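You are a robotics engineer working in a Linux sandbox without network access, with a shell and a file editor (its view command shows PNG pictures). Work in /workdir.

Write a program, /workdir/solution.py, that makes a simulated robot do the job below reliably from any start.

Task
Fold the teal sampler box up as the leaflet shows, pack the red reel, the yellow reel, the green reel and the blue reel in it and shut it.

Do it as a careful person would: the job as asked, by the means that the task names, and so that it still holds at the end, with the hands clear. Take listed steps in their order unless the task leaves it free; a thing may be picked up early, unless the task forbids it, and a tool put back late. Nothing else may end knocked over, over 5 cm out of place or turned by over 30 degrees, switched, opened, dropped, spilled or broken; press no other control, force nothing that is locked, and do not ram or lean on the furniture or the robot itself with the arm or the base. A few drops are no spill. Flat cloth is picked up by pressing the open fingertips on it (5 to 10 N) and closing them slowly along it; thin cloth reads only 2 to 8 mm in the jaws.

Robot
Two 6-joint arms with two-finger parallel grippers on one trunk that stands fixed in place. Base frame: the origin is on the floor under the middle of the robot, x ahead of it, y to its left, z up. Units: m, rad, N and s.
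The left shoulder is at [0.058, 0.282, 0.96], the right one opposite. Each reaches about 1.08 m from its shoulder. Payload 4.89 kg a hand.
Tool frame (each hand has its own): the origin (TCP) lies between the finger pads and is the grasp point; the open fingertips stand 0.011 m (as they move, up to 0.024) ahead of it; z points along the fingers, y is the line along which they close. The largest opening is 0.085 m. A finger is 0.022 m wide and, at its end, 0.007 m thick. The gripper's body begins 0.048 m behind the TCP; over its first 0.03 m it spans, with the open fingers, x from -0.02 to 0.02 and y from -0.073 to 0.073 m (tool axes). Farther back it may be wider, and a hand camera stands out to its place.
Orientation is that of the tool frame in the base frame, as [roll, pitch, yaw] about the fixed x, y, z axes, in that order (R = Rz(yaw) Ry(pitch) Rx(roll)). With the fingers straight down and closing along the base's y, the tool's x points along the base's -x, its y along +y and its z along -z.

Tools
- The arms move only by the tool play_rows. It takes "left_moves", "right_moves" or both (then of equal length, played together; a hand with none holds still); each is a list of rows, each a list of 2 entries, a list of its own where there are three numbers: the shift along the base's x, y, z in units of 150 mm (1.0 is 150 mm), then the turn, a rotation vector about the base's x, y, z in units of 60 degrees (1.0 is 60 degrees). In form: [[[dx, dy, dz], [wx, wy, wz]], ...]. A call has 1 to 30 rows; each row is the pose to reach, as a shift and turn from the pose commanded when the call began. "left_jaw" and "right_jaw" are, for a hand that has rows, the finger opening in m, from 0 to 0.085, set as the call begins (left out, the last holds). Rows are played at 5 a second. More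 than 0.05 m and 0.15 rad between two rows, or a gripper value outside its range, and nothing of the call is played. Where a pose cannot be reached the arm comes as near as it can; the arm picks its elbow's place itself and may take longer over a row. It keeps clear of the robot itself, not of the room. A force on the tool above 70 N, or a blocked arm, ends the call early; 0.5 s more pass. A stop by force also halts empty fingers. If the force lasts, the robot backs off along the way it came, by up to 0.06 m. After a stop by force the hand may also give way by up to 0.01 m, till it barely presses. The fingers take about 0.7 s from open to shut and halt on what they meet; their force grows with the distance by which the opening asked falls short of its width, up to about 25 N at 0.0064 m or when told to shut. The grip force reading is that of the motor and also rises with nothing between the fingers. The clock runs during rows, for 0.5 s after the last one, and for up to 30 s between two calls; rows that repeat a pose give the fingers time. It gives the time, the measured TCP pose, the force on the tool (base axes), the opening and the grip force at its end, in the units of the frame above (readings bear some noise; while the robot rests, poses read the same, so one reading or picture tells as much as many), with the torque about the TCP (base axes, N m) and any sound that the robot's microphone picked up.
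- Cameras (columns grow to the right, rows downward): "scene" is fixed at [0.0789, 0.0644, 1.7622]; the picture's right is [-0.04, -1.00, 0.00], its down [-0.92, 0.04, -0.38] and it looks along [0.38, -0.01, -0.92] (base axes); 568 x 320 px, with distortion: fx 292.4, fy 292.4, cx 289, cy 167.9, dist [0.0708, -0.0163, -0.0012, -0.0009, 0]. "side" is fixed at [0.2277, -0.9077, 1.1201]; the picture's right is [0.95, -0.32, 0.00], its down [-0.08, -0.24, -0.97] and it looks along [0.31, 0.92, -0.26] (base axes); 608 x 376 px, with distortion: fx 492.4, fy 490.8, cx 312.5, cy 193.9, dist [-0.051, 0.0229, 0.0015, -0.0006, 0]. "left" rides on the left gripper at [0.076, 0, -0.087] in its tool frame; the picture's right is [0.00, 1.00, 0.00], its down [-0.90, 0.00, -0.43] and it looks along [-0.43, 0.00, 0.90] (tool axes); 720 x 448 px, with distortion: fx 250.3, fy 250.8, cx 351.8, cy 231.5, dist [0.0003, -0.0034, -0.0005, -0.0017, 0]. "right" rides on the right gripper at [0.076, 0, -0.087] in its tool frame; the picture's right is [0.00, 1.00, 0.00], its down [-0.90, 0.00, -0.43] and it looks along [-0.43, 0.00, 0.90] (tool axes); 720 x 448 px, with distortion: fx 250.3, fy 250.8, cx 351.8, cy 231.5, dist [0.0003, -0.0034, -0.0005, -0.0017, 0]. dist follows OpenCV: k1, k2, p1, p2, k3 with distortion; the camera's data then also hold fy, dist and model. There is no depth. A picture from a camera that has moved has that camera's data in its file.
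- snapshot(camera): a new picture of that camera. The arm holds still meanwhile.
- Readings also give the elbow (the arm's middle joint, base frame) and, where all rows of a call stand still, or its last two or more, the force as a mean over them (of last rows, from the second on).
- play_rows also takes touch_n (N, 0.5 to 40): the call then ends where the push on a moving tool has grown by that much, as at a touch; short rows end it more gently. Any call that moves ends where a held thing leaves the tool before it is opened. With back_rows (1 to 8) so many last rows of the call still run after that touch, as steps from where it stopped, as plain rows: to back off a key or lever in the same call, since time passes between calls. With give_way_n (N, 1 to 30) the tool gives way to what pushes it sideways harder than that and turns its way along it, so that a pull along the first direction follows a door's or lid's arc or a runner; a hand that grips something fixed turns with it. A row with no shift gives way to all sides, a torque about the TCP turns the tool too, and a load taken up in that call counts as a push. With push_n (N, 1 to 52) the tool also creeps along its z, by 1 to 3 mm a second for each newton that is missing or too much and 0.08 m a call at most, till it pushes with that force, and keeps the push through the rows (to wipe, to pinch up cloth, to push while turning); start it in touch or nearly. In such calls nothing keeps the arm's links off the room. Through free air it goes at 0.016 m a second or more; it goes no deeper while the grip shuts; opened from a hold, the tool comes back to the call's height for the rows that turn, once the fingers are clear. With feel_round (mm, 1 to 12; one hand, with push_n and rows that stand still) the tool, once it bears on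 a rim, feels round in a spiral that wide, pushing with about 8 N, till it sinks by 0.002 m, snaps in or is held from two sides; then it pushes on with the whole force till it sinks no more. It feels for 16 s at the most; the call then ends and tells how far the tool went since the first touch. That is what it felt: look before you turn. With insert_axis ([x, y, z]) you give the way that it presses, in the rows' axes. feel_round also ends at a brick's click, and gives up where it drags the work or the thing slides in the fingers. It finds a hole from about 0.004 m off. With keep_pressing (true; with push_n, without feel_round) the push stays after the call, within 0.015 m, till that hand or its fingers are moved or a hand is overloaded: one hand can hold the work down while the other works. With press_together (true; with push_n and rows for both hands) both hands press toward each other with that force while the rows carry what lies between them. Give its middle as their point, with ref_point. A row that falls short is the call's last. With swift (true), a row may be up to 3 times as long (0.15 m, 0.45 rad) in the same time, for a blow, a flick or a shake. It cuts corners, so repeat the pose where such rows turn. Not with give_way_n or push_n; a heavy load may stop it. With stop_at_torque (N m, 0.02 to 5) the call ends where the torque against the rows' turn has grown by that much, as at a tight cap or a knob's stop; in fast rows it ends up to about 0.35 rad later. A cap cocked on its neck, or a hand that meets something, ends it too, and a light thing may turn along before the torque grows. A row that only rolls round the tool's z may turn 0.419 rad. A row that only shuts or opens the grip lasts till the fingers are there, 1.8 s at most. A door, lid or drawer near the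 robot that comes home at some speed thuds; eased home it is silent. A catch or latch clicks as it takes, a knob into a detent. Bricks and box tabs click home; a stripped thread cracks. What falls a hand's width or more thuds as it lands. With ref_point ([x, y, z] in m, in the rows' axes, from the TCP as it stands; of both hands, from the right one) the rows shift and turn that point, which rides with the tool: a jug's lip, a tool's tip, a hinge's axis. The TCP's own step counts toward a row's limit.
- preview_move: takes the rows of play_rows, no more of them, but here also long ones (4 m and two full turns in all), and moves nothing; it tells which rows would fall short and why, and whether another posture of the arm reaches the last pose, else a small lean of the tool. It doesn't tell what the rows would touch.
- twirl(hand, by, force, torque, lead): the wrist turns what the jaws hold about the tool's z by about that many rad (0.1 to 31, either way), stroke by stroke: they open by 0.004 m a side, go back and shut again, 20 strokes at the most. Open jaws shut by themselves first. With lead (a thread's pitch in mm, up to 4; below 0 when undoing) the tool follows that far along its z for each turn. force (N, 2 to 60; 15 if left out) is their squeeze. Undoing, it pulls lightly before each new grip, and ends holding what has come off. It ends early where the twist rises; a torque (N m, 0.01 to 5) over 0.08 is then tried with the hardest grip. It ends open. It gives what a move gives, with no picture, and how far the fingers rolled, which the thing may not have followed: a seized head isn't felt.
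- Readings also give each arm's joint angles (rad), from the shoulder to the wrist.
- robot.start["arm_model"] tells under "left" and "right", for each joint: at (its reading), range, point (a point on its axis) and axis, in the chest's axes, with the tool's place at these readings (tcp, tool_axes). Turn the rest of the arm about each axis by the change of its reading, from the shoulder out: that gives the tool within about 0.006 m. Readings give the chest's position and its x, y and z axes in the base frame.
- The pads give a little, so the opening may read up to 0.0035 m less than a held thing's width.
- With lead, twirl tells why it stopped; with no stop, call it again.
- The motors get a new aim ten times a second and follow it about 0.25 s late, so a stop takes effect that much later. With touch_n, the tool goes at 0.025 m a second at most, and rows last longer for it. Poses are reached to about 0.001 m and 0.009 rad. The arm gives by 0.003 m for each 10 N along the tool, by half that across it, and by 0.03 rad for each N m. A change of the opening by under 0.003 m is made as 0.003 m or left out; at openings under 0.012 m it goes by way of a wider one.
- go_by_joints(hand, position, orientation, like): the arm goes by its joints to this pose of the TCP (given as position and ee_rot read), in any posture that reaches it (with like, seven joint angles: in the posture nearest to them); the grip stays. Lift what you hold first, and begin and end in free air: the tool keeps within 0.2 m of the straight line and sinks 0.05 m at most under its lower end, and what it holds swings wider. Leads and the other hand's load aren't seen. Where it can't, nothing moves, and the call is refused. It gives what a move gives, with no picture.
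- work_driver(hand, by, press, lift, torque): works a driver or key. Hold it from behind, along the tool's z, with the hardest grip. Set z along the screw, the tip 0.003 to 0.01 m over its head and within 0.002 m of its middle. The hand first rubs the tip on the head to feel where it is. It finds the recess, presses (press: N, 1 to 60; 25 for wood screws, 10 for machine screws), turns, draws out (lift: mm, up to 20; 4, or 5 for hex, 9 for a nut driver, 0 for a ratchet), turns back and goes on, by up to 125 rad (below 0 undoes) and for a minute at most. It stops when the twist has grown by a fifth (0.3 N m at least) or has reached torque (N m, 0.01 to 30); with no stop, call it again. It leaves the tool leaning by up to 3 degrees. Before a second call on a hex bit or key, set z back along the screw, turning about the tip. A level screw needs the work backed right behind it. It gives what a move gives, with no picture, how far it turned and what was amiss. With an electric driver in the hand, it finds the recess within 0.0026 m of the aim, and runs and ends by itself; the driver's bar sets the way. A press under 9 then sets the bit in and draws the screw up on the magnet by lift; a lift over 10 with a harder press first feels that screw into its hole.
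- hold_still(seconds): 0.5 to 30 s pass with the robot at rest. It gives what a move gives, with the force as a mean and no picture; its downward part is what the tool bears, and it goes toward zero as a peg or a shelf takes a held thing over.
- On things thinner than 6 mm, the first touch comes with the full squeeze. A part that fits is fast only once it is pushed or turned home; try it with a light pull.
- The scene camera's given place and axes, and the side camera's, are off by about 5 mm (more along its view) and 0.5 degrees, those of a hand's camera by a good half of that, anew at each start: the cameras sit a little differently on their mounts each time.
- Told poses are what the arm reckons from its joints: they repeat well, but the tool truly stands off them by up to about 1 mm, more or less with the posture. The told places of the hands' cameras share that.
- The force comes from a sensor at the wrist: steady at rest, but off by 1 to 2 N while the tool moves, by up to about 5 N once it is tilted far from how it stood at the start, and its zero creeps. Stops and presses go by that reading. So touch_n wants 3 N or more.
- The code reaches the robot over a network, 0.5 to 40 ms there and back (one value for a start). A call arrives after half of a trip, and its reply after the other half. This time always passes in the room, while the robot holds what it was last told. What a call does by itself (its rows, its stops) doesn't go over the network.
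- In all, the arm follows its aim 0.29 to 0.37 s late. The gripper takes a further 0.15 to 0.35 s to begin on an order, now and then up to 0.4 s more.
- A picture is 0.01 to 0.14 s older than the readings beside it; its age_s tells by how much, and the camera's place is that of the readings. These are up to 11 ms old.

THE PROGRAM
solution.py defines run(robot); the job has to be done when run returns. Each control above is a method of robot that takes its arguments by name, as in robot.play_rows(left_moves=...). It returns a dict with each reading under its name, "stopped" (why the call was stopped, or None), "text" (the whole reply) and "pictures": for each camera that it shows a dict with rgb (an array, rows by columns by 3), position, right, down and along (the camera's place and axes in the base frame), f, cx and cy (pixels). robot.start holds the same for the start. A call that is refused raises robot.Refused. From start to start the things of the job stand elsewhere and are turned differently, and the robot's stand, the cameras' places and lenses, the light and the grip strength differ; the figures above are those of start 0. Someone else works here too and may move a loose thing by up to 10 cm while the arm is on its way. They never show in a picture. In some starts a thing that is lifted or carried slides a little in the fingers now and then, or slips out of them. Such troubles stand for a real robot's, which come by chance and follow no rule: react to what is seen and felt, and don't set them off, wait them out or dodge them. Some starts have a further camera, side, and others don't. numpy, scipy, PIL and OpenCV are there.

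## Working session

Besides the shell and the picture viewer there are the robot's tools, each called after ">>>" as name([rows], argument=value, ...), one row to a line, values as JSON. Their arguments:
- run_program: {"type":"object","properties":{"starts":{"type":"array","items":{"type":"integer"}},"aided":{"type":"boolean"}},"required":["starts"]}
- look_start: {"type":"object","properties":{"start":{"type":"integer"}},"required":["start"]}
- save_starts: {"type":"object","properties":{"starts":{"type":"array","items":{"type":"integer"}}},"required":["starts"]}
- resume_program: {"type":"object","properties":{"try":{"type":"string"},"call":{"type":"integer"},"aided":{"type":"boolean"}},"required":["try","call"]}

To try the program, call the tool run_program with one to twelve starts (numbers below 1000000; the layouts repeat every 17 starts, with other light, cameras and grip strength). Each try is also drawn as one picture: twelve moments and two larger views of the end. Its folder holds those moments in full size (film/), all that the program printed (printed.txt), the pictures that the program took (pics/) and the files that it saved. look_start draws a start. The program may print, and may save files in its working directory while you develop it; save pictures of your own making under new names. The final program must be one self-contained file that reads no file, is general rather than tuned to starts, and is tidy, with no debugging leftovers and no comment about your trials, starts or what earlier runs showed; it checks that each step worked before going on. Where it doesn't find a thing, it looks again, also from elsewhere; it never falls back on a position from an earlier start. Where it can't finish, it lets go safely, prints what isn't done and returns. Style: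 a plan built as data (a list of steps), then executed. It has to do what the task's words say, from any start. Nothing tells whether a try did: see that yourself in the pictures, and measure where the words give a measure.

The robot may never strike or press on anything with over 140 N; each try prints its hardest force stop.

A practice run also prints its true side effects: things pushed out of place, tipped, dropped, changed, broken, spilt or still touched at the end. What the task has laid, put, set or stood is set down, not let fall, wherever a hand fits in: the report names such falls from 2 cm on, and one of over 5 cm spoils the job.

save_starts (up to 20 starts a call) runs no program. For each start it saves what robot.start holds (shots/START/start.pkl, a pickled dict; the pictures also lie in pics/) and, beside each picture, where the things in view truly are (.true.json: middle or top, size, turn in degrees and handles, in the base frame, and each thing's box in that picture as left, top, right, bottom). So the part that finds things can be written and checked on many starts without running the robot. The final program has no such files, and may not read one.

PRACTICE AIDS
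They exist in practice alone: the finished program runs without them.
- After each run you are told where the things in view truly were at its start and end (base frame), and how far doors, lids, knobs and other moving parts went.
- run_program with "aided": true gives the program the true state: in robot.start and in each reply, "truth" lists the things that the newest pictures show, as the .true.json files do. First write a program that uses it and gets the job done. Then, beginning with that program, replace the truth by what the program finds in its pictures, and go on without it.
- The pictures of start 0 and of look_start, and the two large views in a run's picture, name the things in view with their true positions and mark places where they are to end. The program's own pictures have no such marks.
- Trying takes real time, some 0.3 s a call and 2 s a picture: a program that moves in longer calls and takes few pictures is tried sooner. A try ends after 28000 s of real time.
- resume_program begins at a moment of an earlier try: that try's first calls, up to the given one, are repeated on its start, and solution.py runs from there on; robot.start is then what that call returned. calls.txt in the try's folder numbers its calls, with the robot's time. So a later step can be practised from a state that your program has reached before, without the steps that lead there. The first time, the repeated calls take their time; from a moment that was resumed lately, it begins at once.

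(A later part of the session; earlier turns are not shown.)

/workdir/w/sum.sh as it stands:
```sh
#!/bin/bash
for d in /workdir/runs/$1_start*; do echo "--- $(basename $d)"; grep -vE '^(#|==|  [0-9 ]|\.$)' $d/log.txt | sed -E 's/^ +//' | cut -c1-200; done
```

>>> run_program(starts=[2012,2013,2014,2015,2016,2018,2020,2027,2029,2030,2031,1015], aided=true)

```text
start 2012: the program ran to its end; ended at 442 s after 222 calls; force stops 0; side effects: none; picture: runs/055_start2012/film.png
truly, at the start (base frame, m): teal sampler box middle [0.453, -0.126, 0.746], turned -99.0 degrees; red reel middle [0.369, 0.111, 0.761], turned -96.0 degrees; teal sampler box inside top [0.454, -0.126, 0.748], turned -99.0 degrees; yellow reel middle [0.497, 0.071, 0.761], turned -114.0 degrees; green reel middle [0.596, 0.046, 0.761], turned -81.0 degrees; blue reel middle [0.349, 0.042, 0.761], turned 5.0 degrees; corner post middle [0.67, 0.335, 0.768], turned -90.0 degrees; corner post middle [0.67, 0.385, 0.768], turned -90.0 degrees; corner post middle [0.67, 0.285, 0.768], turned -90.0 degrees; side rail middle [0.72, 0.31, 0.753], turned -90.0 degrees; corner post middle [0.67, 0.235, 0.768], turned -90.0 degrees; side rail middle [0.768, 0.31, 0.753], turned -90.0 degrees; teal sampler box right lid wing middle [0.621, -0.249, 0.746], turned to 0.0 degrees (shut 90.0, open 0.0); show tray leaflet middle [0.903, 0.425, 0.884], turned -90.0 degrees; end board middle [0.615, 0.16, 0.765], turned 0.0 degrees; show tray middle [0.491, 0.31, 0.757], turned -90.0 degrees
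truly, at the end (base frame, m): teal sampler box middle [0.504, -0.122, 0.746], turned -99.0 degrees; red reel middle [0.478, -0.152, 0.764], turned 31.0 degrees; teal sampler box inside top [0.506, -0.123, 0.748], turned -99.0 degrees; yellow reel middle [0.533, -0.159, 0.764], turned -78.0 degrees; green reel middle [0.487, -0.087, 0.764], turned -21.0 degrees; blue reel middle [0.543, -0.094, 0.764], turned 65.0 degrees; teal sampler box left lid wing middle [0.52, -0.048, 0.775], turned to 93.6 degrees (shut 90.0, open 0.0); teal sampler box right back ear middle [0.563, -0.188, 0.769], turned to 89.3 degrees (shut 90.0, open 0.0); teal sampler box right lid wing middle [0.497, -0.198, 0.775], turned to 94.1 degrees (shut 90.0, open 0.0); teal sampler box left side middle [0.516, -0.041, 0.769], turned to 89.0 degrees (shut 90.0, open 0.0); teal sampler box right side middle [0.492, -0.203, 0.769], turned to 89.0 degrees (shut 90.0, open 0.0); teal sampler box left back ear middle [0.58, -0.077, 0.769], turned to 89.3 degrees (shut 90.0, open 0.0); teal sampler box lid middle [0.511, -0.123, 0.792], turned to 92.1 degrees (shut 90.0, open 0.0); teal sampler box back wall middle [0.576, -0.133, 0.769], turned to 87.1 degrees (shut 90.0, open 0.0); teal sampler box left front ear middle [0.445, -0.059, 0.769], turned to 89.6 degrees (shut 90.0, open 0.0); teal sampler box wall top middle [0.436, -0.112, 0.792], turned to 85.6 degrees (shut 90.0, open 0.0)
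truly, parts that move: teal sampler box right lid wing turns from 90 (shut) to 0 (open) degrees: 0 at the start, 0 to 169.9 on the way, 94.1 at the end; teal sampler box right back ear turns from 90 (shut) to 0 (open) degrees: 0 at the start, -49.4 to 169.1 on the way, 89.3 at the end; teal sampler box left back ear turns from 90 (shut) to 0 (open) degrees: 0 at the start, -44.9 to 167.5 on the way, 89.3 at the end; teal sampler box left side turns from 90 (shut) to 0 (open) degrees: 0 at the start, 0 to 150.7 on the way, 89 at the end; teal sampler box right side turns from 90 (shut) to 0 (open) degrees: 0 at the start, 0 to 151.9 on the way, 89 at the end; teal sampler box back wall turns from 90 (shut) to 0 (open) degrees: -0 at the start, -0.3 to 90.5 on the way, 87.1 at the end; teal sampler box left lid wing turns from 90 (shut) to 0 (open) degrees: 0 at the start, 0 to 168.9 on the way, 93.6 at the end; teal sampler box lid turns from 90 (shut) to 0 (open) degrees: -0 at the start, -0.1 to 92.1 on the way, 92.1 at the end
DONE 442.1

start 2013: the program ran to its end; ended at 433 s after 208 calls; force stops 0; side effects: none; picture: runs/055_start2013/film.png
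truly, at the start (base frame, m): teal sampler box middle [0.526, -0.167, 0.746], turned 70.0 degrees; red reel middle [0.286, 0.053, 0.761], turned -97.0 degrees; teal sampler box inside top [0.524, -0.167, 0.748], turned 70.0 degrees; yellow reel middle [0.355, 0.057, 0.761], turned -86.0 degrees; green reel middle [0.456, 0.023, 0.761], turned -82.0 degrees; blue reel middle [0.546, 0.002, 0.761], turned 173.0 degrees; corner post middle [0.57, 0.185, 0.768], turned -90.0 degrees; end board middle [0.515, 0.11, 0.765], turned 0.0 degrees; corner post middle [0.57, 0.235, 0.768], turned -90.0 degrees; corner post middle [0.57, 0.285, 0.768], turned -90.0 degrees; side rail middle [0.62, 0.26, 0.753], turned -90.0 degrees; corner post middle [0.57, 0.335, 0.768], turned -90.0 degrees; side rail middle [0.668, 0.26, 0.753], turned -90.0 degrees; show tray middle [0.391, 0.26, 0.757], turned -90.0 degrees; teal sampler box left front ear middle [0.581, -0.298, 0.746], turned to -0.0 degrees (shut 90.0, open 0.0); end board middle [0.33, 0.11, 0.765], turned 0.0 degrees
truly, at the end (base frame, m): teal sampler box middle [0.534, -0.171, 0.746], turned 71.0 degrees; red reel middle [0.544, -0.21, 0.764], turned -72.0 degrees; teal sampler box inside top [0.532, -0.171, 0.748], turned 71.0 degrees; yellow reel middle [0.492, -0.191, 0.764], turned -61.0 degrees; green reel middle [0.568, -0.148, 0.764], turned 57.0 degrees; blue reel middle [0.514, -0.128, 0.764], turned 173.0 degrees; teal sampler box right lid wing middle [0.555, -0.099, 0.775], turned to 95.0 degrees (shut 90.0, open 0.0); teal sampler box wall top middle [0.598, -0.194, 0.791], turned to 93.2 degrees (shut 90.0, open 0.0); teal sampler box left front ear middle [0.58, -0.244, 0.769], turned to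 89.6 degrees (shut 90.0, open 0.0); teal sampler box right side middle [0.561, -0.094, 0.769], turned to 89.6 degrees (shut 90.0, open 0.0); teal sampler box left lid wing middle [0.504, -0.241, 0.775], turned to 94.8 degrees (shut 90.0, open 0.0); teal sampler box left side middle [0.506, -0.248, 0.769], turned to 89.6 degrees (shut 90.0, open 0.0); teal sampler box lid flap middle [0.591, -0.191, 0.773], turned to 86.7 degrees (shut 90.0, open 0.0); teal sampler box front wall middle [0.601, -0.195, 0.769], turned to 89.4 degrees (shut 90.0, open 0.0); teal sampler box inner wall middle [0.595, -0.193, 0.769], turned to 85.8 degrees (shut 90.0, open 0.0); teal sampler box right front ear middle [0.616, -0.144, 0.769], turned to 89.6 degrees (shut 90.0, open 0.0)
truly, parts that move: teal sampler box left front ear turns from 90 (shut) to 0 (open) degrees: -0 at the start, -52.5 to 157.2 on the way, 89.6 at the end; teal sampler box left side turns from 90 (shut) to 0 (open) degrees: 0 at the start, 0 to 152.8 on the way, 89.6 at the end; teal sampler box right back ear turns from 90 (shut) to 0 (open) degrees: 0 at the start, -48.9 to 165.6 on the way, 89.4 at the end; teal sampler box right side turns from 90 (shut) to 0 (open) degrees: 0 at the start, 0 to 151.8 on the way, 89.6 at the end; teal sampler box left back ear turns from 90 (shut) to 0 (open) degrees: 0 at the start, -52.4 to 165.5 on the way, 89.5 at the end; teal sampler box right lid wing turns from 90 (shut) to 0 (open) degrees: 0 at the start, 0 to 171.4 on the way, 95 at the end; teal sampler box front wall turns from 90 (shut) to 0 (open) degrees: -0 at the start, -0.2 to 90.9 on the way, 89.4 at the end; teal sampler box back wall turns from 90 (shut) to 0 (open) degrees: -0 at the start, -1.3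 to 90.5 on the way, 89.8 at the end
DONE 432.8

start 2014: the program ran to its end; ended at 458 s after 227 calls; force stops 0; side effects: none; picture: runs/055_start2014/film.png
truly, at the start (base frame, m): teal sampler box middle [0.368, -0.108, 0.746], turned -86.0 degrees; red reel middle [0.283, 0.112, 0.761], turned -91.0 degrees; teal sampler box inside top [0.37, -0.108, 0.748], turned -86.0 degrees; yellow reel middle [0.376, 0.09, 0.761], turned -69.0 degrees; green reel middle [0.596, 0.081, 0.761], turned 33.0 degrees; blue reel middle [0.503, 0.083, 0.761], turned -157.0 degrees; corner post middle [0.57, 0.235, 0.768], turned -90.0 degrees; corner post middle [0.57, 0.285, 0.768], turned -90.0 degrees; end board middle [0.515, 0.16, 0.765], turned 0.0 degrees; side rail middle [0.62, 0.31, 0.753], turned -90.0 degrees; corner post middle [0.57, 0.335, 0.768], turned -90.0 degrees; side rail middle [0.668, 0.31, 0.753], turned -90.0 degrees; corner post middle [0.57, 0.385, 0.768], turned -90.0 degrees; show tray leaflet middle [0.804, 0.425, 0.884], turned -90.0 degrees; teal sampler box left lid wing middle [0.547, -0.002, 0.746], turned to 0.0 degrees (shut 90.0, open 0.0); sampler box leaflet middle [0.799, -0.023, 0.884], turned -89.0 degrees
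truly, at the end (base frame, m): teal sampler box middle [0.386, -0.111, 0.746], turned -86.0 degrees; red reel middle [0.364, -0.146, 0.764], turned -42.0 degrees; teal sampler box inside top [0.387, -0.11, 0.748], turned -86.0 degrees; yellow reel middle [0.42, -0.142, 0.764], turned -20.0 degrees; green reel middle [0.359, -0.08, 0.764], turned 82.0 degrees; blue reel middle [0.415, -0.076, 0.764], turned -108.0 degrees; teal sampler box right lid wing middle [0.395, -0.186, 0.775], turned to 93.8 degrees (shut 90.0, open 0.0); teal sampler box left lid wing middle [0.385, -0.035, 0.775], turned to 94.2 degrees (shut 90.0, open 0.0); teal sampler box right side middle [0.391, -0.192, 0.769], turned to 89.3 degrees (shut 90.0, open 0.0); teal sampler box left back ear middle [0.45, -0.05, 0.769], turned to 89.3 degrees (shut 90.0, open 0.0); teal sampler box left side middle [0.38, -0.029, 0.769], turned to 89.3 degrees (shut 90.0, open 0.0); teal sampler box right back ear middle [0.458, -0.162, 0.769], turned to 89.3 degrees (shut 90.0, open 0.0); teal sampler box lid middle [0.393, -0.11, 0.792], turned to 92.6 degrees (shut 90.0, open 0.0); teal sampler box back wall middle [0.458, -0.106, 0.769], turned to 87.2 degrees (shut 90.0, open 0.0); teal sampler box right front ear middle [0.321, -0.168, 0.769], turned to 89.6 degrees (shut 90.0, open 0.0); teal sampler box left front ear middle [0.314, -0.062, 0.769], turned to 89.6 degrees (shut 90.0, open 0.0)
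truly, parts that move: teal sampler box left lid wing turns from 90 (shut) to 0 (open) degrees: 0 at the start, 0 to 169.6 on the way, 94.2 at the end; teal sampler box left back ear turns from 90 (shut) to 0 (open) degrees: 0 at the start, -50.3 to 170.7 on the way, 89.3 at the end; teal sampler box right back ear turns from 90 (shut) to 0 (open) degrees: 0 at the start, -51 to 166.8 on the way, 89.3 at the end; teal sampler box right side turns from 90 (shut) to 0 (open) degrees: 0 at the start, 0 to 152.4 on the way, 89.3 at the end; teal sampler box left side turns from 90 (shut) to 0 (open) degrees: 0 at the start, 0 to 152.1 on the way, 89.3 at the end; teal sampler box back wall turns from 90 (shut) to 0 (open) degrees: -0 at the start, -0.7 to 90.6 on the way, 87.2 at the end; teal sampler box right lid wing turns from 90 (shut) to 0 (open) degrees: 0 at the start, 0 to 168.9 on the way, 93.8 at the end; teal sampler box lid turns from 90 (shut) to 0 (open) degrees: -0 at the start, -3.7 to 92.6 on the way, 92.6 at the end
DONE 457.5

start 2015: the program ran to its end; ended at 434 s after 210 calls; force stops 0; side effects: none; picture: runs/055_start2015/film.png
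truly, at the start (base frame, m): teal sampler box middle [0.548, -0.012, 0.746], turned -120.0 degrees; red reel middle [0.414, 0.178, 0.761], turned 62.0 degrees; teal sampler box inside top [0.55, -0.013, 0.748], turned -120.0 degrees; yellow reel middle [0.529, 0.198, 0.761], turned -78.0 degrees; green reel middle [0.594, 0.179, 0.761], turned -94.0 degrees; blue reel middle [0.73, 0.126, 0.761], turned 140.0 degrees; corner post middle [0.72, 0.435, 0.768], turned -90.0 degrees; show tray middle [0.541, 0.41, 0.757], turned -90.0 degrees; corner post middle [0.72, 0.485, 0.768], turned -90.0 degrees; corner post middle [0.72, 0.385, 0.768], turned -90.0 degrees; corner post middle [0.72, 0.335, 0.768], turned -90.0 degrees; side rail middle [0.77, 0.41, 0.753], turned -90.0 degrees; end board middle [0.665, 0.26, 0.765], turned 0.0 degrees; side rail middle [0.818, 0.41, 0.753], turned -90.0 degrees; end board middle [0.48, 0.26, 0.765], turned 0.0 degrees; teal sampler box right back ear middle [0.577, -0.149, 0.746], turned to 0.0 degrees (shut 90.0, open 0.0)
truly, at the end (base frame, m): teal sampler box middle [0.552, -0.011, 0.746], turned -120.0 degrees; red reel middle [0.515, -0.028, 0.764], turned 76.0 degrees; teal sampler box inside top [0.553, -0.012, 0.748], turned -120.0 degrees; yellow reel middle [0.564, -0.056, 0.764], turned -63.0 degrees; green reel middle [0.548, 0.03, 0.764], turned -103.0 degrees; blue reel middle [0.597, 0.001, 0.764], turned 132.0 degrees; teal sampler box left lid wing middle [0.593, 0.053, 0.775], turned to 93.7 degrees (shut 90.0, open 0.0); teal sampler box right back ear middle [0.583, -0.094, 0.769], turned to 89.3 degrees (shut 90.0, open 0.0); teal sampler box left side middle [0.592, 0.06, 0.769], turned to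 89.1 degrees (shut 90.0, open 0.0); teal sampler box back wall middle [0.615, -0.047, 0.769], turned to 87.2 degrees (shut 90.0, open 0.0); teal sampler box lid middle [0.558, -0.015, 0.792], turned to 92.4 degrees (shut 90.0, open 0.0); teal sampler box right lid wing middle [0.518, -0.079, 0.775], turned to 93.1 degrees (shut 90.0, open 0.0); teal sampler box left front ear middle [0.519, 0.069, 0.769], turned to 89.6 degrees (shut 90.0, open 0.0); teal sampler box right side middle [0.511, -0.082, 0.769], turned to 89.1 degrees (shut 90.0, open 0.0); teal sampler box wall top middle [0.492, 0.023, 0.792], turned to 88.4 degrees (shut 90.0, open 0.0); teal sampler box left back ear middle [0.639, 0.004, 0.769], turned to 89.3 degrees (shut 90.0, open 0.0)
truly, parts that move: teal sampler box right back ear turns from 90 (shut) to 0 (open) degrees: 0 at the start, -48.7 to 169.9 on the way, 89.3 at the end; teal sampler box left side turns from 90 (shut) to 0 (open) degrees: 0 at the start, 0 to 152.1 on the way, 89.1 at the end; teal sampler box right lid wing turns from 90 (shut) to 0 (open) degrees: 0 at the start, -0.1 to 167.4 on the way, 93.1 at the end; teal sampler box left back ear turns from 90 (shut) to 0 (open) degrees: 0 at the start, -49.9 to 169.1 on the way, 89.3 at the end; teal sampler box back wall turns from 90 (shut) to 0 (open) degrees: -0 at the start, -0.8 to 90.5 on the way, 87.2 at the end; teal sampler box lid turns from 90 (shut) to 0 (open) degrees: -0 at the start, -0.4 to 92.4 on the way, 92.4 at the end; teal sampler box left front ear turns from 90 (shut) to 0 (open) degrees: -0 at the start, -50 to 159.2 on the way, 89.6 at the end; teal sampler box right side turns from 90 (shut) to 0 (open) degrees: 0 at the start, 0 to 151.7 on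 the way, 89.1 at the end
DONE 434.0

start 2016: the program ran to its end; ended at 498 s after 251 calls; force stops 0; side effects: none; picture: runs/055_start2016/film.png
truly, at the start (base frame, m): teal sampler box middle [0.535, -0.027, 0.746], turned -97.0 degrees; red reel middle [0.4, 0.194, 0.761], turned 107.0 degrees; teal sampler box inside top [0.536, -0.027, 0.748], turned -97.0 degrees; yellow reel middle [0.484, 0.179, 0.761], turned -53.0 degrees; green reel middle [0.637, 0.146, 0.761], turned -119.0 degrees; blue reel middle [0.752, 0.207, 0.761], turned -59.0 degrees; end board middle [0.48, 0.26, 0.765], turned 0.0 degrees; teal sampler box back wall middle [0.628, -0.039, 0.746], turned to -0.0 degrees (shut 90.0, open 0.0); teal sampler box right back ear middle [0.614, -0.142, 0.746], turned to 0.0 degrees (shut 90.0, open 0.0); show tray middle [0.541, 0.41, 0.757], turned -90.0 degrees; teal sampler box right lid wing middle [0.707, -0.144, 0.746], turned to 0.0 degrees (shut 90.0, open 0.0); teal sampler box lid middle [0.717, -0.05, 0.746], turned to 0.0 degrees (shut 90.0, open 0.0); teal sampler box right side middle [0.522, -0.131, 0.746], turned to 0.0 degrees (shut 90.0, open 0.0); teal sampler box left back ear middle [0.641, 0.064, 0.746], turned to 0.0 degrees (shut 90.0, open 0.0); teal sampler box left lid wing middle [0.731, 0.042, 0.746], turned to 0.0 degrees (shut 90.0, open 0.0); end board middle [0.665, 0.26, 0.765], turned 0.0 degrees
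truly, at the end (base frame, m): teal sampler box middle [0.532, 0.03, 0.746], turned -99.0 degrees; red reel middle [0.503, 0.002, 0.764], turned 143.0 degrees; teal sampler box inside top [0.533, 0.03, 0.748], turned -99.0 degrees; yellow reel middle [0.558, -0.007, 0.764], turned -17.0 degrees; green reel middle [0.513, 0.068, 0.764], turned -14.0 degrees; blue reel middle [0.569, 0.059, 0.764], turned 50.0 degrees; teal sampler box left lid wing middle [0.548, 0.105, 0.775], turned to 93.1 degrees (shut 90.0, open 0.0); teal sampler box right back ear middle [0.591, -0.036, 0.769], turned to 89.3 degrees (shut 90.0, open 0.0); teal sampler box right lid wing middle [0.524, -0.045, 0.775], turned to 93.6 degrees (shut 90.0, open 0.0); teal sampler box left side middle [0.544, 0.111, 0.769], turned to 89.1 degrees (shut 90.0, open 0.0); teal sampler box right side middle [0.519, -0.05, 0.769], turned to 89.1 degrees (shut 90.0, open 0.0); teal sampler box left back ear middle [0.608, 0.075, 0.769], turned to 89.3 degrees (shut 90.0, open 0.0); teal sampler box lid middle [0.539, 0.029, 0.792], turned to 92.3 degrees (shut 90.0, open 0.0); teal sampler box back wall middle [0.603, 0.019, 0.769], turned to 87.2 degrees (shut 90.0, open 0.0); teal sampler box left front ear middle [0.472, 0.094, 0.769], turned to 89.6 degrees (shut 90.0, open 0.0); teal sampler box wall top middle [0.464, 0.041, 0.792], turned to 88.1 degrees (shut 90.0, open 0.0)
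truly, parts that move: teal sampler box back wall turns from 90 (shut) to 0 (open) degrees: -0 at the start, -0.6 to 90.6 on the way, 87.2 at the end; teal sampler box right back ear turns from 90 (shut) to 0 (open) degrees: 0 at the start, -51.6 to 166.4 on the way, 89.3 at the end; teal sampler box right lid wing turns from 90 (shut) to 0 (open) degrees: 0 at the start, 0 to 168.5 on the way, 93.6 at the end; teal sampler box lid turns from 90 (shut) to 0 (open) degrees: 0 at the start, -1.3 to 92.3 on the way, 92.3 at the end; teal sampler box right side turns from 90 (shut) to 0 (open) degrees: 0 at the start, 0 to 152.5 on the way, 89.1 at the end; teal sampler box left back ear turns from 90 (shut) to 0 (open) degrees: 0 at the start, -48 to 168.5 on the way, 89.3 at the end; teal sampler box left lid wing turns from 90 (shut) to 0 (open) degrees: 0 at the start, 0 to 167.7 on the way, 93.1 at the end; teal sampler box left side turns from 90 (shut) to 0 (open) degrees: 0 at the start, 0 to 151.5 on the way, 89.1 at the end
DONE 497.8

start 2018: the program ran to its end; ended at 456 s after 224 calls; force stops 0; side effects: none; picture: runs/055_start2018/film.png
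truly, at the start (base frame, m): teal sampler box middle [0.344, -0.108, 0.746], turned -102.0 degrees; red reel middle [0.245, 0.096, 0.761], turned 162.0 degrees; teal sampler box inside top [0.346, -0.108, 0.748], turned -102.0 degrees; yellow reel middle [0.359, 0.107, 0.761], turned 148.0 degrees; green reel middle [0.464, 0.103, 0.761], turned -115.0 degrees; blue reel middle [0.595, 0.073, 0.761], turned -103.0 degrees; teal sampler box lid flap middle [0.606, -0.164, 0.746], turned to 0.0 degrees (shut 90.0, open 0.0); teal sampler box right lid wing middle [0.506, -0.239, 0.746], turned to 0.0 degrees (shut 90.0, open 0.0); corner post middle [0.57, 0.285, 0.768], turned -90.0 degrees; corner post middle [0.57, 0.335, 0.768], turned -90.0 degrees; corner post middle [0.57, 0.235, 0.768], turned -90.0 degrees; teal sampler box lid middle [0.523, -0.146, 0.746], turned to -0.0 degrees (shut 90.0, open 0.0); corner post middle [0.57, 0.385, 0.768], turned -90.0 degrees; side rail middle [0.62, 0.31, 0.753], turned -90.0 degrees; light switch rocker middle [0.886, -0.2, 1.143], turned to 7.0 degrees (shut -7.0, open 7.0); end board middle [0.515, 0.16, 0.765], turned 0.0 degrees
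truly, at the end (base frame, m): teal sampler box middle [0.4, -0.107, 0.746], turned -101.0 degrees; red reel middle [0.372, -0.135, 0.764], turned -164.0 degrees; teal sampler box inside top [0.402, -0.107, 0.748], turned -101.0 degrees; yellow reel middle [0.427, -0.146, 0.764], turned -179.0 degrees; green reel middle [0.385, -0.07, 0.764], turned -100.0 degrees; blue reel middle [0.44, -0.081, 0.764], turned -94.0 degrees; teal sampler box left lid wing middle [0.419, -0.034, 0.775], turned to 94.6 degrees (shut 90.0, open 0.0); teal sampler box right back ear middle [0.457, -0.176, 0.769], turned to 89.3 degrees (shut 90.0, open 0.0); teal sampler box left side middle [0.416, -0.027, 0.769], turned to 89.1 degrees (shut 90.0, open 0.0); teal sampler box right lid wing middle [0.39, -0.182, 0.775], turned to 94.0 degrees (shut 90.0, open 0.0); teal sampler box right side middle [0.384, -0.187, 0.769], turned to 89.1 degrees (shut 90.0, open 0.0); teal sampler box left back ear middle [0.478, -0.065, 0.769], turned to 89.3 degrees (shut 90.0, open 0.0); teal sampler box lid middle [0.407, -0.108, 0.792], turned to 92.6 degrees (shut 90.0, open 0.0); teal sampler box back wall middle [0.472, -0.121, 0.769], turned to 87.2 degrees (shut 90.0, open 0.0); teal sampler box left front ear middle [0.344, -0.042, 0.769], turned to 89.6 degrees (shut 90.0, open 0.0); teal sampler box wall top middle [0.333, -0.094, 0.792], turned to 86.3 degrees (shut 90.0, open 0.0)
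truly, parts that move: teal sampler box lid flap turns from 90 (shut) to 0 (open) degrees: 0 at the start, 0 to 123.5 on the way, 86.8 at the end; teal sampler box right lid wing turns from 90 (shut) to 0 (open) degrees: 0 at the start, 0 to 170.3 on the way, 94 at the end; teal sampler box lid turns from 90 (shut) to 0 (open) degrees: -0 at the start, -0 to 92.6 on the way, 92.6 at the end; light switch rocker turns from -7 (shut) to 7 (open) degrees: 7 at the start, 7 to 7 on the way, 7 at the end; teal sampler box right back ear turns from 90 (shut) to 0 (open) degrees: 0 at the start, -54.5 to 172 on the way, 89.3 at the end; teal sampler box left side turns from 90 (shut) to 0 (open) degrees: 0 at the start, 0 to 153.5 on the way, 89.1 at the end; teal sampler box left back ear turns from 90 (shut) to 0 (open) degrees: 0 at the start, -55 to 167.5 on the way, 89.3 at the end; teal sampler box right side turns from 90 (shut) to 0 (open) degrees: 0 at the start, 0 to 153.3 on the way, 89.1 at the end
DONE 456.1

start 2020: the program ran to its end; ended at 464 s after 234 calls; force stops 0; side effects: none; picture: runs/055_start2020/film.png
truly, at the start (base frame, m): teal sampler box middle [0.426, -0.181, 0.746], turned -106.0 degrees; red reel middle [0.295, 0.013, 0.761], turned -83.0 degrees; teal sampler box inside top [0.427, -0.181, 0.748], turned -106.0 degrees; yellow reel middle [0.382, 0.003, 0.761], turned 134.0 degrees; green reel middle [0.614, -0.004, 0.761], turned -55.0 degrees; blue reel middle [0.461, 0.001, 0.761], turned -80.0 degrees; corner post middle [0.57, 0.135, 0.768], turned -90.0 degrees; corner post middle [0.57, 0.185, 0.768], turned -90.0 degrees; corner post middle [0.57, 0.235, 0.768], turned -90.0 degrees; side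 rail middle [0.62, 0.21, 0.753], turned -90.0 degrees; teal sampler box right lid wing middle [0.579, -0.322, 0.746], turned to 0.0 degrees (shut 90.0, open 0.0); end board middle [0.515, 0.06, 0.765], turned 0.0 degrees; side rail middle [0.668, 0.21, 0.753], turned -90.0 degrees; light switch rocker middle [0.886, -0.3, 1.143], turned to 7.0 degrees (shut -7.0, open 7.0); corner post middle [0.57, 0.285, 0.768], turned -90.0 degrees; teal sampler box lid flap middle [0.683, -0.253, 0.746], turned to 0.0 degrees (shut 90.0, open 0.0)
truly, at the end (base frame, m): teal sampler box middle [0.398, -0.182, 0.746], turned -105.0 degrees; red reel middle [0.365, -0.207, 0.764], turned -53.0 degrees; teal sampler box inside top [0.4, -0.182, 0.748], turned -105.0 degrees; yellow reel middle [0.421, -0.222, 0.764], turned 164.0 degrees; green reel middle [0.383, -0.145, 0.764], turned 45.0 degrees; blue reel middle [0.438, -0.159, 0.764], turned -74.0 degrees; teal sampler box left lid wing middle [0.422, -0.109, 0.775], turned to 93.7 degrees (shut 90.0, open 0.0); teal sampler box right back ear middle [0.45, -0.254, 0.769], turned to 89.3 degrees (shut 90.0, open 0.0); teal sampler box left side middle [0.419, -0.103, 0.769], turned to 89.4 degrees (shut 90.0, open 0.0); teal sampler box right lid wing middle [0.383, -0.256, 0.775], turned to 94.4 degrees (shut 90.0, open 0.0); teal sampler box right side middle [0.378, -0.261, 0.769], turned to 89.4 degrees (shut 90.0, open 0.0); teal sampler box left back ear middle [0.479, -0.145, 0.769], turned to 89.3 degrees (shut 90.0, open 0.0); teal sampler box lid middle [0.405, -0.184, 0.792], turned to 92.3 degrees (shut 90.0, open 0.0); teal sampler box back wall middle [0.469, -0.2, 0.769], turned to 87.2 degrees (shut 90.0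, open 0.0); teal sampler box left front ear middle [0.346, -0.113, 0.769], turned to 89.6 degrees (shut 90.0, open 0.0); teal sampler box wall top middle [0.332, -0.165, 0.792], turned to 90.1 degrees (shut 90.0, open 0.0)
truly, parts that move: teal sampler box right lid wing turns from 90 (shut) to 0 (open) degrees: 0 at the start, 0 to 170.5 on the way, 94.4 at the end; light switch rocker turns from -7 (shut) to 7 (open) degrees: 7 at the start, 7 to 7 on the way, 7 at the end; teal sampler box lid flap turns from 90 (shut) to 0 (open) degrees: 0 at the start, 0 to 125.6 on the way, 87.1 at the end; teal sampler box left back ear turns from 90 (shut) to 0 (open) degrees: 0 at the start, -43.9 to 167.1 on the way, 89.3 at the end; teal sampler box right back ear turns from 90 (shut) to 0 (open) degrees: 0 at the start, -55 to 168.2 on the way, 89.3 at the end; teal sampler box left side turns from 90 (shut) to 0 (open) degrees: 0 at the start, 0 to 150.5 on the way, 89.4 at the end; teal sampler box back wall turns from 90 (shut) to 0 (open) degrees: -0 at the start, -1 to 90.5 on the way, 87.2 at the end; teal sampler box left lid wing turns from 90 (shut) to 0 (open) degrees: 0 at the start, 0 to 168.7 on the way, 93.7 at the end
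DONE 463.4

start 2027: the program ran to its end; ended at 451 s after 231 calls; force stops 0; side effects: none; picture: runs/055_start2027/film.png
truly, at the start (base frame, m): teal sampler box middle [0.381, -0.181, 0.746], turned -101.0 degrees; red reel middle [0.276, 0.024, 0.761], turned 145.0 degrees; teal sampler box inside top [0.383, -0.181, 0.748], turned -101.0 degrees; yellow reel middle [0.361, 0.027, 0.761], turned -65.0 degrees; green reel middle [0.44, 0.063, 0.761], turned -92.0 degrees; blue reel middle [0.533, 0.055, 0.761], turned -37.0 degrees; end board middle [0.515, 0.11, 0.765], turned 0.0 degrees; light switch rocker middle [0.886, -0.25, 1.143], turned to 7.0 degrees (shut -7.0, open 7.0); corner post middle [0.57, 0.185, 0.768], turned -90.0 degrees; corner post middle [0.57, 0.235, 0.768], turned -90.0 degrees; teal sampler box right lid wing middle [0.545, -0.309, 0.746], turned to 0.0 degrees (shut 90.0, open 0.0); corner post middle [0.57, 0.285, 0.768], turned -90.0 degrees; side rail middle [0.62, 0.26, 0.753], turned -90.0 degrees; teal sampler box lid flap middle [0.644, -0.233, 0.746], turned to 0.0 degrees (shut 90.0, open 0.0); side rail middle [0.668, 0.26, 0.753], turned -90.0 degrees; end board middle [0.33, 0.11, 0.765], turned 0.0 degrees
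truly, at the end (base frame, m): teal sampler box middle [0.396, -0.173, 0.746], turned -101.0 degrees; red reel middle [0.368, -0.202, 0.764], turned 178.0 degrees; teal sampler box inside top [0.397, -0.174, 0.748], turned -101.0 degrees; yellow reel middle [0.424, -0.211, 0.764], turned -31.0 degrees; green reel middle [0.381, -0.137, 0.764], turned -81.0 degrees; blue reel middle [0.435, -0.147, 0.764], turned -26.0 degrees; teal sampler box left lid wing middle [0.414, -0.1, 0.775], turned to 93.5 degrees (shut 90.0, open 0.0); teal sampler box right back ear middle [0.452, -0.242, 0.769], turned to 89.3 degrees (shut 90.0, open 0.0); teal sampler box left side middle [0.411, -0.093, 0.769], turned to 89.0 degrees (shut 90.0, open 0.0); teal sampler box right lid wing middle [0.386, -0.249, 0.775], turned to 93.5 degrees (shut 90.0, open 0.0); teal sampler box right side middle [0.38, -0.254, 0.769], turned to 89.0 degrees (shut 90.0, open 0.0); teal sampler box left back ear middle [0.473, -0.131, 0.769], turned to 89.3 degrees (shut 90.0, open 0.0); teal sampler box lid middle [0.403, -0.175, 0.792], turned to 92.2 degrees (shut 90.0, open 0.0); teal sampler box back wall middle [0.467, -0.187, 0.769], turned to 87.1 degrees (shut 90.0, open 0.0); teal sampler box left front ear middle [0.338, -0.108, 0.769], turned to 89.6 degrees (shut 90.0, open 0.0); teal sampler box wall top middle [0.328, -0.161, 0.792], turned to 85.2 degrees (shut 90.0, open 0.0)
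truly, parts that move: light switch rocker turns from -7 (shut) to 7 (open) degrees: 7 at the start, 7 to 7 on the way, 7 at the end; teal sampler box right lid wing turns from 90 (shut) to 0 (open) degrees: 0 at the start, -0.1 to 168.6 on the way, 93.5 at the end; teal sampler box lid flap turns from 90 (shut) to 0 (open) degrees: 0 at the start, 0 to 122.6 on the way, 87.3 at the end; teal sampler box right back ear turns from 90 (shut) to 0 (open) degrees: 0 at the start, -56.7 to 166.2 on the way, 89.3 at the end; teal sampler box left back ear turns from 90 (shut) to 0 (open) degrees: 0 at the start, -39.5 to 169.8 on the way, 89.3 at the end; teal sampler box left side turns from 90 (shut) to 0 (open) degrees: 0 at the start, 0 to 149.3 on the way, 89 at the end; teal sampler box right side turns from 90 (shut) to 0 (open) degrees: -0 at the start, -0 to 154 on the way, 89 at the end; teal sampler box back wall turns from 90 (shut) to 0 (open) degrees: -0 at the start, -0.6 to 90.6 on the way, 87.1 at the end
DONE 450.5

start 2029: the program ran to its end; ended at 428 s after 216 calls; force stops 0; side effects: none; picture: runs/055_start2029/film.png
truly, at the start (base frame, m): teal sampler box middle [0.453, -0.126, 0.746], turned -99.0 degrees; red reel middle [0.369, 0.11, 0.761], turned -96.0 degrees; teal sampler box inside top [0.454, -0.126, 0.748], turned -99.0 degrees; yellow reel middle [0.497, 0.071, 0.761], turned -114.0 degrees; green reel middle [0.596, 0.046, 0.761], turned -81.0 degrees; blue reel middle [0.349, 0.042, 0.761], turned 5.0 degrees; teal sampler box right back ear middle [0.528, -0.244, 0.746], turned to 0.0 degrees (shut 90.0, open 0.0); teal sampler box right lid wing middle [0.621, -0.249, 0.746], turned to 0.0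 degrees (shut 90.0, open 0.0); teal sampler box back wall middle [0.546, -0.141, 0.746], turned to -0.0 degrees (shut 90.0, open 0.0); teal sampler box right side middle [0.436, -0.229, 0.746], turned to 0.0 degrees (shut 90.0, open 0.0); teal sampler box lid middle [0.634, -0.156, 0.746], turned to -0.0 degrees (shut 90.0, open 0.0); end board middle [0.615, 0.16, 0.765], turned 0.0 degrees; end board middle [0.43, 0.16, 0.765], turned 0.0 degrees; teal sampler box lid flap middle [0.717, -0.169, 0.746], turned to 0.0 degrees (shut 90.0, open 0.0); corner post middle [0.67, 0.235, 0.768], turned -90.0 degrees; show tray middle [0.491, 0.31, 0.757], turned -90.0 degrees
truly, at the end (base frame, m): teal sampler box middle [0.5, -0.125, 0.746], turned -99.0 degrees; red reel middle [0.473, -0.154, 0.764], turned 30.0 degrees; teal sampler box inside top [0.502, -0.125, 0.748], turned -99.0 degrees; yellow reel middle [0.528, -0.163, 0.764], turned -79.0 degrees; green reel middle [0.484, -0.088, 0.764], turned -21.0 degrees; blue reel middle [0.539, -0.098, 0.764], turned 16.0 degrees; teal sampler box left lid wing middle [0.516, -0.051, 0.775], turned to 93.9 degrees (shut 90.0, open 0.0); teal sampler box right back ear middle [0.559, -0.192, 0.769], turned to 89.3 degrees (shut 90.0, open 0.0); teal sampler box left side middle [0.513, -0.044, 0.769], turned to 89.1 degrees (shut 90.0, open 0.0); teal sampler box right lid wing middle [0.493, -0.201, 0.775], turned to 93.8 degrees (shut 90.0, open 0.0); teal sampler box right side middle [0.487, -0.206, 0.769], turned to 89.1 degrees (shut 90.0, open 0.0); teal sampler box left back ear middle [0.577, -0.08, 0.769], turned to 89.3 degrees (shut 90.0, open 0.0); teal sampler box lid middle [0.507, -0.126, 0.791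], turned to 92.8 degrees (shut 90.0, open 0.0); teal sampler box back wall middle [0.572, -0.137, 0.769], turned to 87.2 degrees (shut 90.0, open 0.0); teal sampler box left front ear middle [0.441, -0.062, 0.769], turned to 89.6 degrees (shut 90.0, open 0.0); teal sampler box wall top middle [0.432, -0.114, 0.792], turned to 87.6 degrees (shut 90.0, open 0.0)
truly, parts that move: teal sampler box right back ear turns from 90 (shut) to 0 (open) degrees: 0 at the start, -52.8 to 166.1 on the way, 89.3 at the end; teal sampler box right lid wing turns from 90 (shut) to 0 (open) degrees: 0 at the start, 0 to 169.1 on the way, 93.8 at the end; teal sampler box back wall turns from 90 (shut) to 0 (open) degrees: -0 at the start, -0.6 to 90.6 on the way, 87.2 at the end; teal sampler box right side turns from 90 (shut) to 0 (open) degrees: 0 at the start, 0 to 152.9 on the way, 89.1 at the end; teal sampler box lid turns from 90 (shut) to 0 (open) degrees: -0 at the start, -2.2 to 92.8 on the way, 92.8 at the end; teal sampler box lid flap turns from 90 (shut) to 0 (open) degrees: 0 at the start, 0 to 125.1 on the way, 86.7 at the end; teal sampler box left back ear turns from 90 (shut) to 0 (open) degrees: 0 at the start, -44.7 to 168.5 on the way, 89.3 at the end; teal sampler box left side turns from 90 (shut) to 0 (open) degrees: 0 at the start, 0 to 150.7 on the way, 89.1 at the end
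DONE 428.0

start 2030: the program ran to its end; ended at 450 s after 213 calls; force stops 0; side effects: none; picture: runs/055_start2030/film.png
truly, at the start (base frame, m): teal sampler box middle [0.526, -0.167, 0.746], turned 70.0 degrees; red reel middle [0.286, 0.053, 0.761], turned -97.0 degrees; teal sampler box inside top [0.524, -0.167, 0.748], turned 70.0 degrees; yellow reel middle [0.355, 0.057, 0.761], turned -86.0 degrees; green reel middle [0.456, 0.023, 0.761], turned -82.0 degrees; blue reel middle [0.546, 0.002, 0.761], turned 173.0 degrees; end board middle [0.515, 0.11, 0.765], turned 0.0 degrees; corner post middle [0.57, 0.185, 0.768], turned -90.0 degrees; corner post middle [0.57, 0.235, 0.768], turned -90.0 degrees; teal sampler box left front ear middle [0.581, -0.298, 0.746], turned to -0.0 degrees (shut 90.0, open 0.0); corner post middle [0.57, 0.285, 0.768], turned -90.0 degrees; side rail middle [0.62, 0.26, 0.753], turned -90.0 degrees; teal sampler box left side middle [0.49, -0.265, 0.746], turned to 0.0 degrees (shut 90.0, open 0.0); side rail middle [0.668, 0.26, 0.753], turned -90.0 degrees; teal sampler box right back ear middle [0.474, -0.038, 0.746], turned to 0.0 degrees (shut 90.0, open 0.0); corner post middle [0.57, 0.335, 0.768], turned -90.0 degrees
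truly, at the end (base frame, m): teal sampler box middle [0.524, -0.169, 0.746], turned 69.0 degrees; red reel middle [0.533, -0.208, 0.764], turned 16.0 degrees; teal sampler box inside top [0.522, -0.168, 0.748], turned 69.0 degrees; yellow reel middle [0.482, -0.187, 0.764], turned -85.0 degrees; green reel middle [0.557, -0.146, 0.764], turned 56.0 degrees; blue reel middle [0.506, -0.126, 0.764], turned 172.0 degrees; teal sampler box right lid wing middle [0.546, -0.096, 0.774], turned to 95.4 degrees (shut 90.0, open 0.0); teal sampler box wall top middle [0.588, -0.193, 0.792], turned to 88.3 degrees (shut 90.0, open 0.0); teal sampler box left front ear middle [0.569, -0.242, 0.769], turned to 89.6 degrees (shut 90.0, open 0.0); teal sampler box right side middle [0.553, -0.092, 0.769], turned to 89.2 degrees (shut 90.0, open 0.0); teal sampler box left lid wing middle [0.493, -0.238, 0.774], turned to 93.6 degrees (shut 90.0, open 0.0); teal sampler box lid flap middle [0.58, -0.19, 0.773], turned to 86.4 degrees (shut 90.0, open 0.0); teal sampler box left side middle [0.495, -0.245, 0.769], turned to 89.2 degrees (shut 90.0, open 0.0); teal sampler box front wall middle [0.591, -0.194, 0.769], turned to 89.3 degrees (shut 90.0, open 0.0); teal sampler box inner wall middle [0.585, -0.191, 0.77], turned to 90.8 degrees (shut 90.0, open 0.0); teal sampler box lid middle [0.517, -0.166, 0.791], turned to 93.1 degrees (shut 90.0, open 0.0)
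truly, parts that move: teal sampler box left front ear turns from 90 (shut) to 0 (open) degrees: -0 at the start, -56.9 to 158.8 on the way, 89.6 at the end; teal sampler box left side turns from 90 (shut) to 0 (open) degrees: 0 at the start, 0 to 154 on the way, 89.2 at the end; teal sampler box right back ear turns from 90 (shut) to 0 (open) degrees: 0 at the start, -45.4 to 165.8 on the way, 89.3 at the end; teal sampler box right side turns from 90 (shut) to 0 (open) degrees: 0 at the start, 0 to 150.9 on the way, 89.2 at the end; teal sampler box left back ear turns from 90 (shut) to 0 (open) degrees: 0 at the start, -56.8 to 164.3 on the way, 89.5 at the end; teal sampler box back wall turns from 90 (shut) to 0 (open) degrees: -0 at the start, -1.1 to 90.7 on the way, 89.7 at the end; teal sampler box right lid wing turns from 90 (shut) to 0 (open) degrees: 0 at the start, 0 to 171.9 on the way, 95.4 at the end; teal sampler box front wall turns from 90 (shut) to 0 (open) degrees: -0 at the start, -0.2 to 90.7 on the way, 89.3 at the end
DONE 450.1

start 2031: the program ran to its end; ended at 451 s after 229 calls; force stops 0; side effects: none; picture: runs/055_start2031/film.png
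truly, at the start (base frame, m): teal sampler box middle [0.368, -0.108, 0.746], turned -86.0 degrees; red reel middle [0.283, 0.112, 0.761], turned -91.0 degrees; teal sampler box inside top [0.37, -0.108, 0.748], turned -86.0 degrees; yellow reel middle [0.376, 0.09, 0.761], turned -69.0 degrees; green reel middle [0.596, 0.081, 0.761], turned 33.0 degrees; blue reel middle [0.503, 0.083, 0.761], turned -157.0 degrees; teal sampler box right lid wing middle [0.56, -0.189, 0.746], turned to 0.0 degrees (shut 90.0, open 0.0); teal sampler box right back ear middle [0.469, -0.206, 0.746], turned to 0.0 degrees (shut 90.0, open 0.0); end board middle [0.515, 0.16, 0.765], turned 0.0 degrees; teal sampler box lid middle [0.551, -0.096, 0.746], turned to -0.0 degrees (shut 90.0, open 0.0); corner post middle [0.57, 0.235, 0.768], turned -90.0 degrees; teal sampler box lid flap middle [0.635, -0.09, 0.746], turned to 0.0 degrees (shut 90.0, open 0.0); corner post middle [0.57, 0.285, 0.768], turned -90.0 degrees; teal sampler box back wall middle [0.462, -0.102, 0.746], turned to -0.0 degrees (shut 90.0, open 0.0); corner post middle [0.57, 0.335, 0.768], turned -90.0 degrees; teal sampler box right side middle [0.375, -0.212, 0.746], turned to 0.0 degrees (shut 90.0, open 0.0)
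truly, at the end (base frame, m): teal sampler box middle [0.386, -0.108, 0.746], turned -85.0 degrees; red reel middle [0.369, -0.143, 0.764], turned -40.0 degrees; teal sampler box inside top [0.388, -0.108, 0.748], turned -85.0 degrees; yellow reel middle [0.424, -0.137, 0.764], turned -19.0 degrees; green reel middle [0.362, -0.077, 0.764], turned 60.0 degrees; blue reel middle [0.418, -0.072, 0.764], turned -131.0 degrees; teal sampler box right lid wing middle [0.397, -0.183, 0.775], turned to 94.8 degrees (shut 90.0, open 0.0); teal sampler box left lid wing middle [0.384, -0.032, 0.775], turned to 93.2 degrees (shut 90.0, open 0.0); teal sampler box right side middle [0.393, -0.189, 0.769], turned to 89.1 degrees (shut 90.0, open 0.0); teal sampler box left back ear middle [0.449, -0.046, 0.769], turned to 89.4 degrees (shut 90.0, open 0.0); teal sampler box left side middle [0.379, -0.026, 0.769], turned to 89.1 degrees (shut 90.0, open 0.0); teal sampler box right back ear middle [0.459, -0.158, 0.769], turned to 89.4 degrees (shut 90.0, open 0.0); teal sampler box lid middle [0.393, -0.107, 0.791], turned to 92.8 degrees (shut 90.0, open 0.0); teal sampler box back wall middle [0.458, -0.101, 0.769], turned to 87.2 degrees (shut 90.0, open 0.0); teal sampler box right front ear middle [0.323, -0.167, 0.769], turned to 89.6 degrees (shut 90.0, open 0.0); teal sampler box wall top middle [0.318, -0.114, 0.792], turned to 84.4 degrees (shut 90.0, open 0.0)
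truly, parts that move: teal sampler box right lid wing turns from 90 (shut) to 0 (open) degrees: 0 at the start, 0 to 172 on the way, 94.8 at the end; teal sampler box right back ear turns from 90 (shut) to 0 (open) degrees: 0 at the start, -56.5 to 166.8 on the way, 89.4 at the end; teal sampler box lid turns from 90 (shut) to 0 (open) degrees: -0 at the start, -2.1 to 92.8 on the way, 92.8 at the end; teal sampler box lid flap turns from 90 (shut) to 0 (open) degrees: 0 at the start, 0 to 124.9 on the way, 86.7 at the end; teal sampler box back wall turns from 90 (shut) to 0 (open) degrees: -0 at the start, -0.6 to 90.5 on the way, 87.2 at the end; teal sampler box right side turns from 90 (shut) to 0 (open) degrees: 0 at the start, 0 to 153.9 on the way, 89.1 at the end; teal sampler box left back ear turns from 90 (shut) to 0 (open) degrees: 0 at the start, -49.4 to 169.1 on the way, 89.4 at the end; teal sampler box left lid wing turns from 90 (shut) to 0 (open) degrees: 0 at the start, 0 to 167.8 on the way, 93.2 at the end
DONE 450.7

start 1015: the program ran to its end; ended at 441 s after 222 calls; force stops 0; side effects: none; picture: runs/055_start1015/film.png
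truly, at the start (base frame, m): teal sampler box middle [0.344, -0.108, 0.746], turned -102.0 degrees; red reel middle [0.245, 0.096, 0.761], turned 162.0 degrees; teal sampler box inside top [0.346, -0.108, 0.748], turned -102.0 degrees; yellow reel middle [0.359, 0.107, 0.761], turned 148.0 degrees; green reel middle [0.464, 0.103, 0.761], turned -115.0 degrees; blue reel middle [0.595, 0.073, 0.761], turned -103.0 degrees; show tray leaflet middle [0.804, 0.425, 0.884], turned -90.0 degrees; teal sampler box lid flap middle [0.606, -0.164, 0.746], turned to 0.0 degrees (shut 90.0, open 0.0); teal sampler box right lid wing middle [0.506, -0.239, 0.746], turned to 0.0 degrees (shut 90.0, open 0.0); side rail middle [0.668, 0.31, 0.753], turned -90.0 degrees; teal sampler box lid middle [0.523, -0.146, 0.746], turned to -0.0 degrees (shut 90.0, open 0.0); corner post middle [0.57, 0.385, 0.768], turned -90.0 degrees; side rail middle [0.62, 0.31, 0.753], turned -90.0 degrees; corner post middle [0.57, 0.335, 0.768], turned -90.0 degrees; corner post middle [0.57, 0.285, 0.768], turned -90.0 degrees; light switch rocker middle [0.886, -0.2, 1.143], turned to 7.0 degrees (shut -7.0, open 7.0)
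truly, at the end (base frame, m): teal sampler box middle [0.399, -0.109, 0.746], turned -103.0 degrees; red reel middle [0.37, -0.136, 0.764], turned -167.0 degrees; teal sampler box inside top [0.401, -0.109, 0.748], turned -103.0 degrees; yellow reel middle [0.424, -0.148, 0.764], turned 179.0 degrees; green reel middle [0.385, -0.071, 0.764], turned -107.0 degrees; blue reel middle [0.44, -0.084, 0.764], turned -96.0 degrees; teal sampler box left lid wing middle [0.421, -0.036, 0.775], turned to 93.0 degrees (shut 90.0, open 0.0); teal sampler box right back ear middle [0.454, -0.179, 0.769], turned to 89.3 degrees (shut 90.0, open 0.0); teal sampler box left side middle [0.418, -0.029, 0.769], turned to 89.1 degrees (shut 90.0, open 0.0); teal sampler box right lid wing middle [0.387, -0.184, 0.775], turned to 94.2 degrees (shut 90.0, open 0.0); teal sampler box right side middle [0.381, -0.189, 0.769], turned to 89.1 degrees (shut 90.0, open 0.0); teal sampler box left back ear middle [0.479, -0.069, 0.769], turned to 89.3 degrees (shut 90.0, open 0.0); teal sampler box lid middle [0.406, -0.111, 0.792], turned to 92.5 degrees (shut 90.0, open 0.0); teal sampler box back wall middle [0.47, -0.125, 0.769], turned to 87.2 degrees (shut 90.0, open 0.0); teal sampler box left front ear middle [0.345, -0.042, 0.769], turned to 89.6 degrees (shut 90.0, open 0.0); teal sampler box wall top middle [0.333, -0.094, 0.792], turned to 87.5 degrees (shut 90.0, open 0.0)
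truly, parts that move: teal sampler box lid flap turns from 90 (shut) to 0 (open) degrees: 0 at the start, 0 to 124.1 on the way, 87 at the end; teal sampler box right lid wing turns from 90 (shut) to 0 (open) degrees: 0 at the start, -0.1 to 169.6 on the way, 94.2 at the end; teal sampler box lid turns from 90 (shut) to 0 (open) degrees: -0 at the start, -0 to 92.5 on the way, 92.5 at the end; light switch rocker turns from -7 (shut) to 7 (open) degrees: 7 at the start, 7 to 7 on the way, 7 at the end; teal sampler box right back ear turns from 90 (shut) to 0 (open) degrees: 0 at the start, -55.3 to 165.7 on the way, 89.3 at the end; teal sampler box left back ear turns from 90 (shut) to 0 (open) degrees: 0 at the start, -49.6 to 169.8 on the way, 89.3 at the end; teal sampler box left side turns from 90 (shut) to 0 (open) degrees: 0 at the start, 0 to 152 on the way, 89.1 at the end; teal sampler box back wall turns from 90 (shut) to 0 (open) degrees: -0 at the start, -0.6 to 90.5 on the way, 87.2 at the end
DONE 440.7
```

```bash
cd /workdir; bash w/sum.sh 055
```

```text
--- 055_start1015
DONE 440.7
--- 055_start2012
DONE 442.1
--- 055_start2013
DONE 432.8
--- 055_start2014
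DONE 457.5
--- 055_start2015
DONE 434.0
--- 055_start2016
pack the blue reel: the reel isn't in the fingers
DONE 497.8
--- 055_start2018
DONE 456.1
--- 055_start2020
pack the green reel: the reel has been moved
DONE 463.4
--- 055_start2027
DONE 450.5
--- 055_start2029
DONE 428.0
--- 055_start2030
DONE 450.1
--- 055_start2031
DONE 450.7
```

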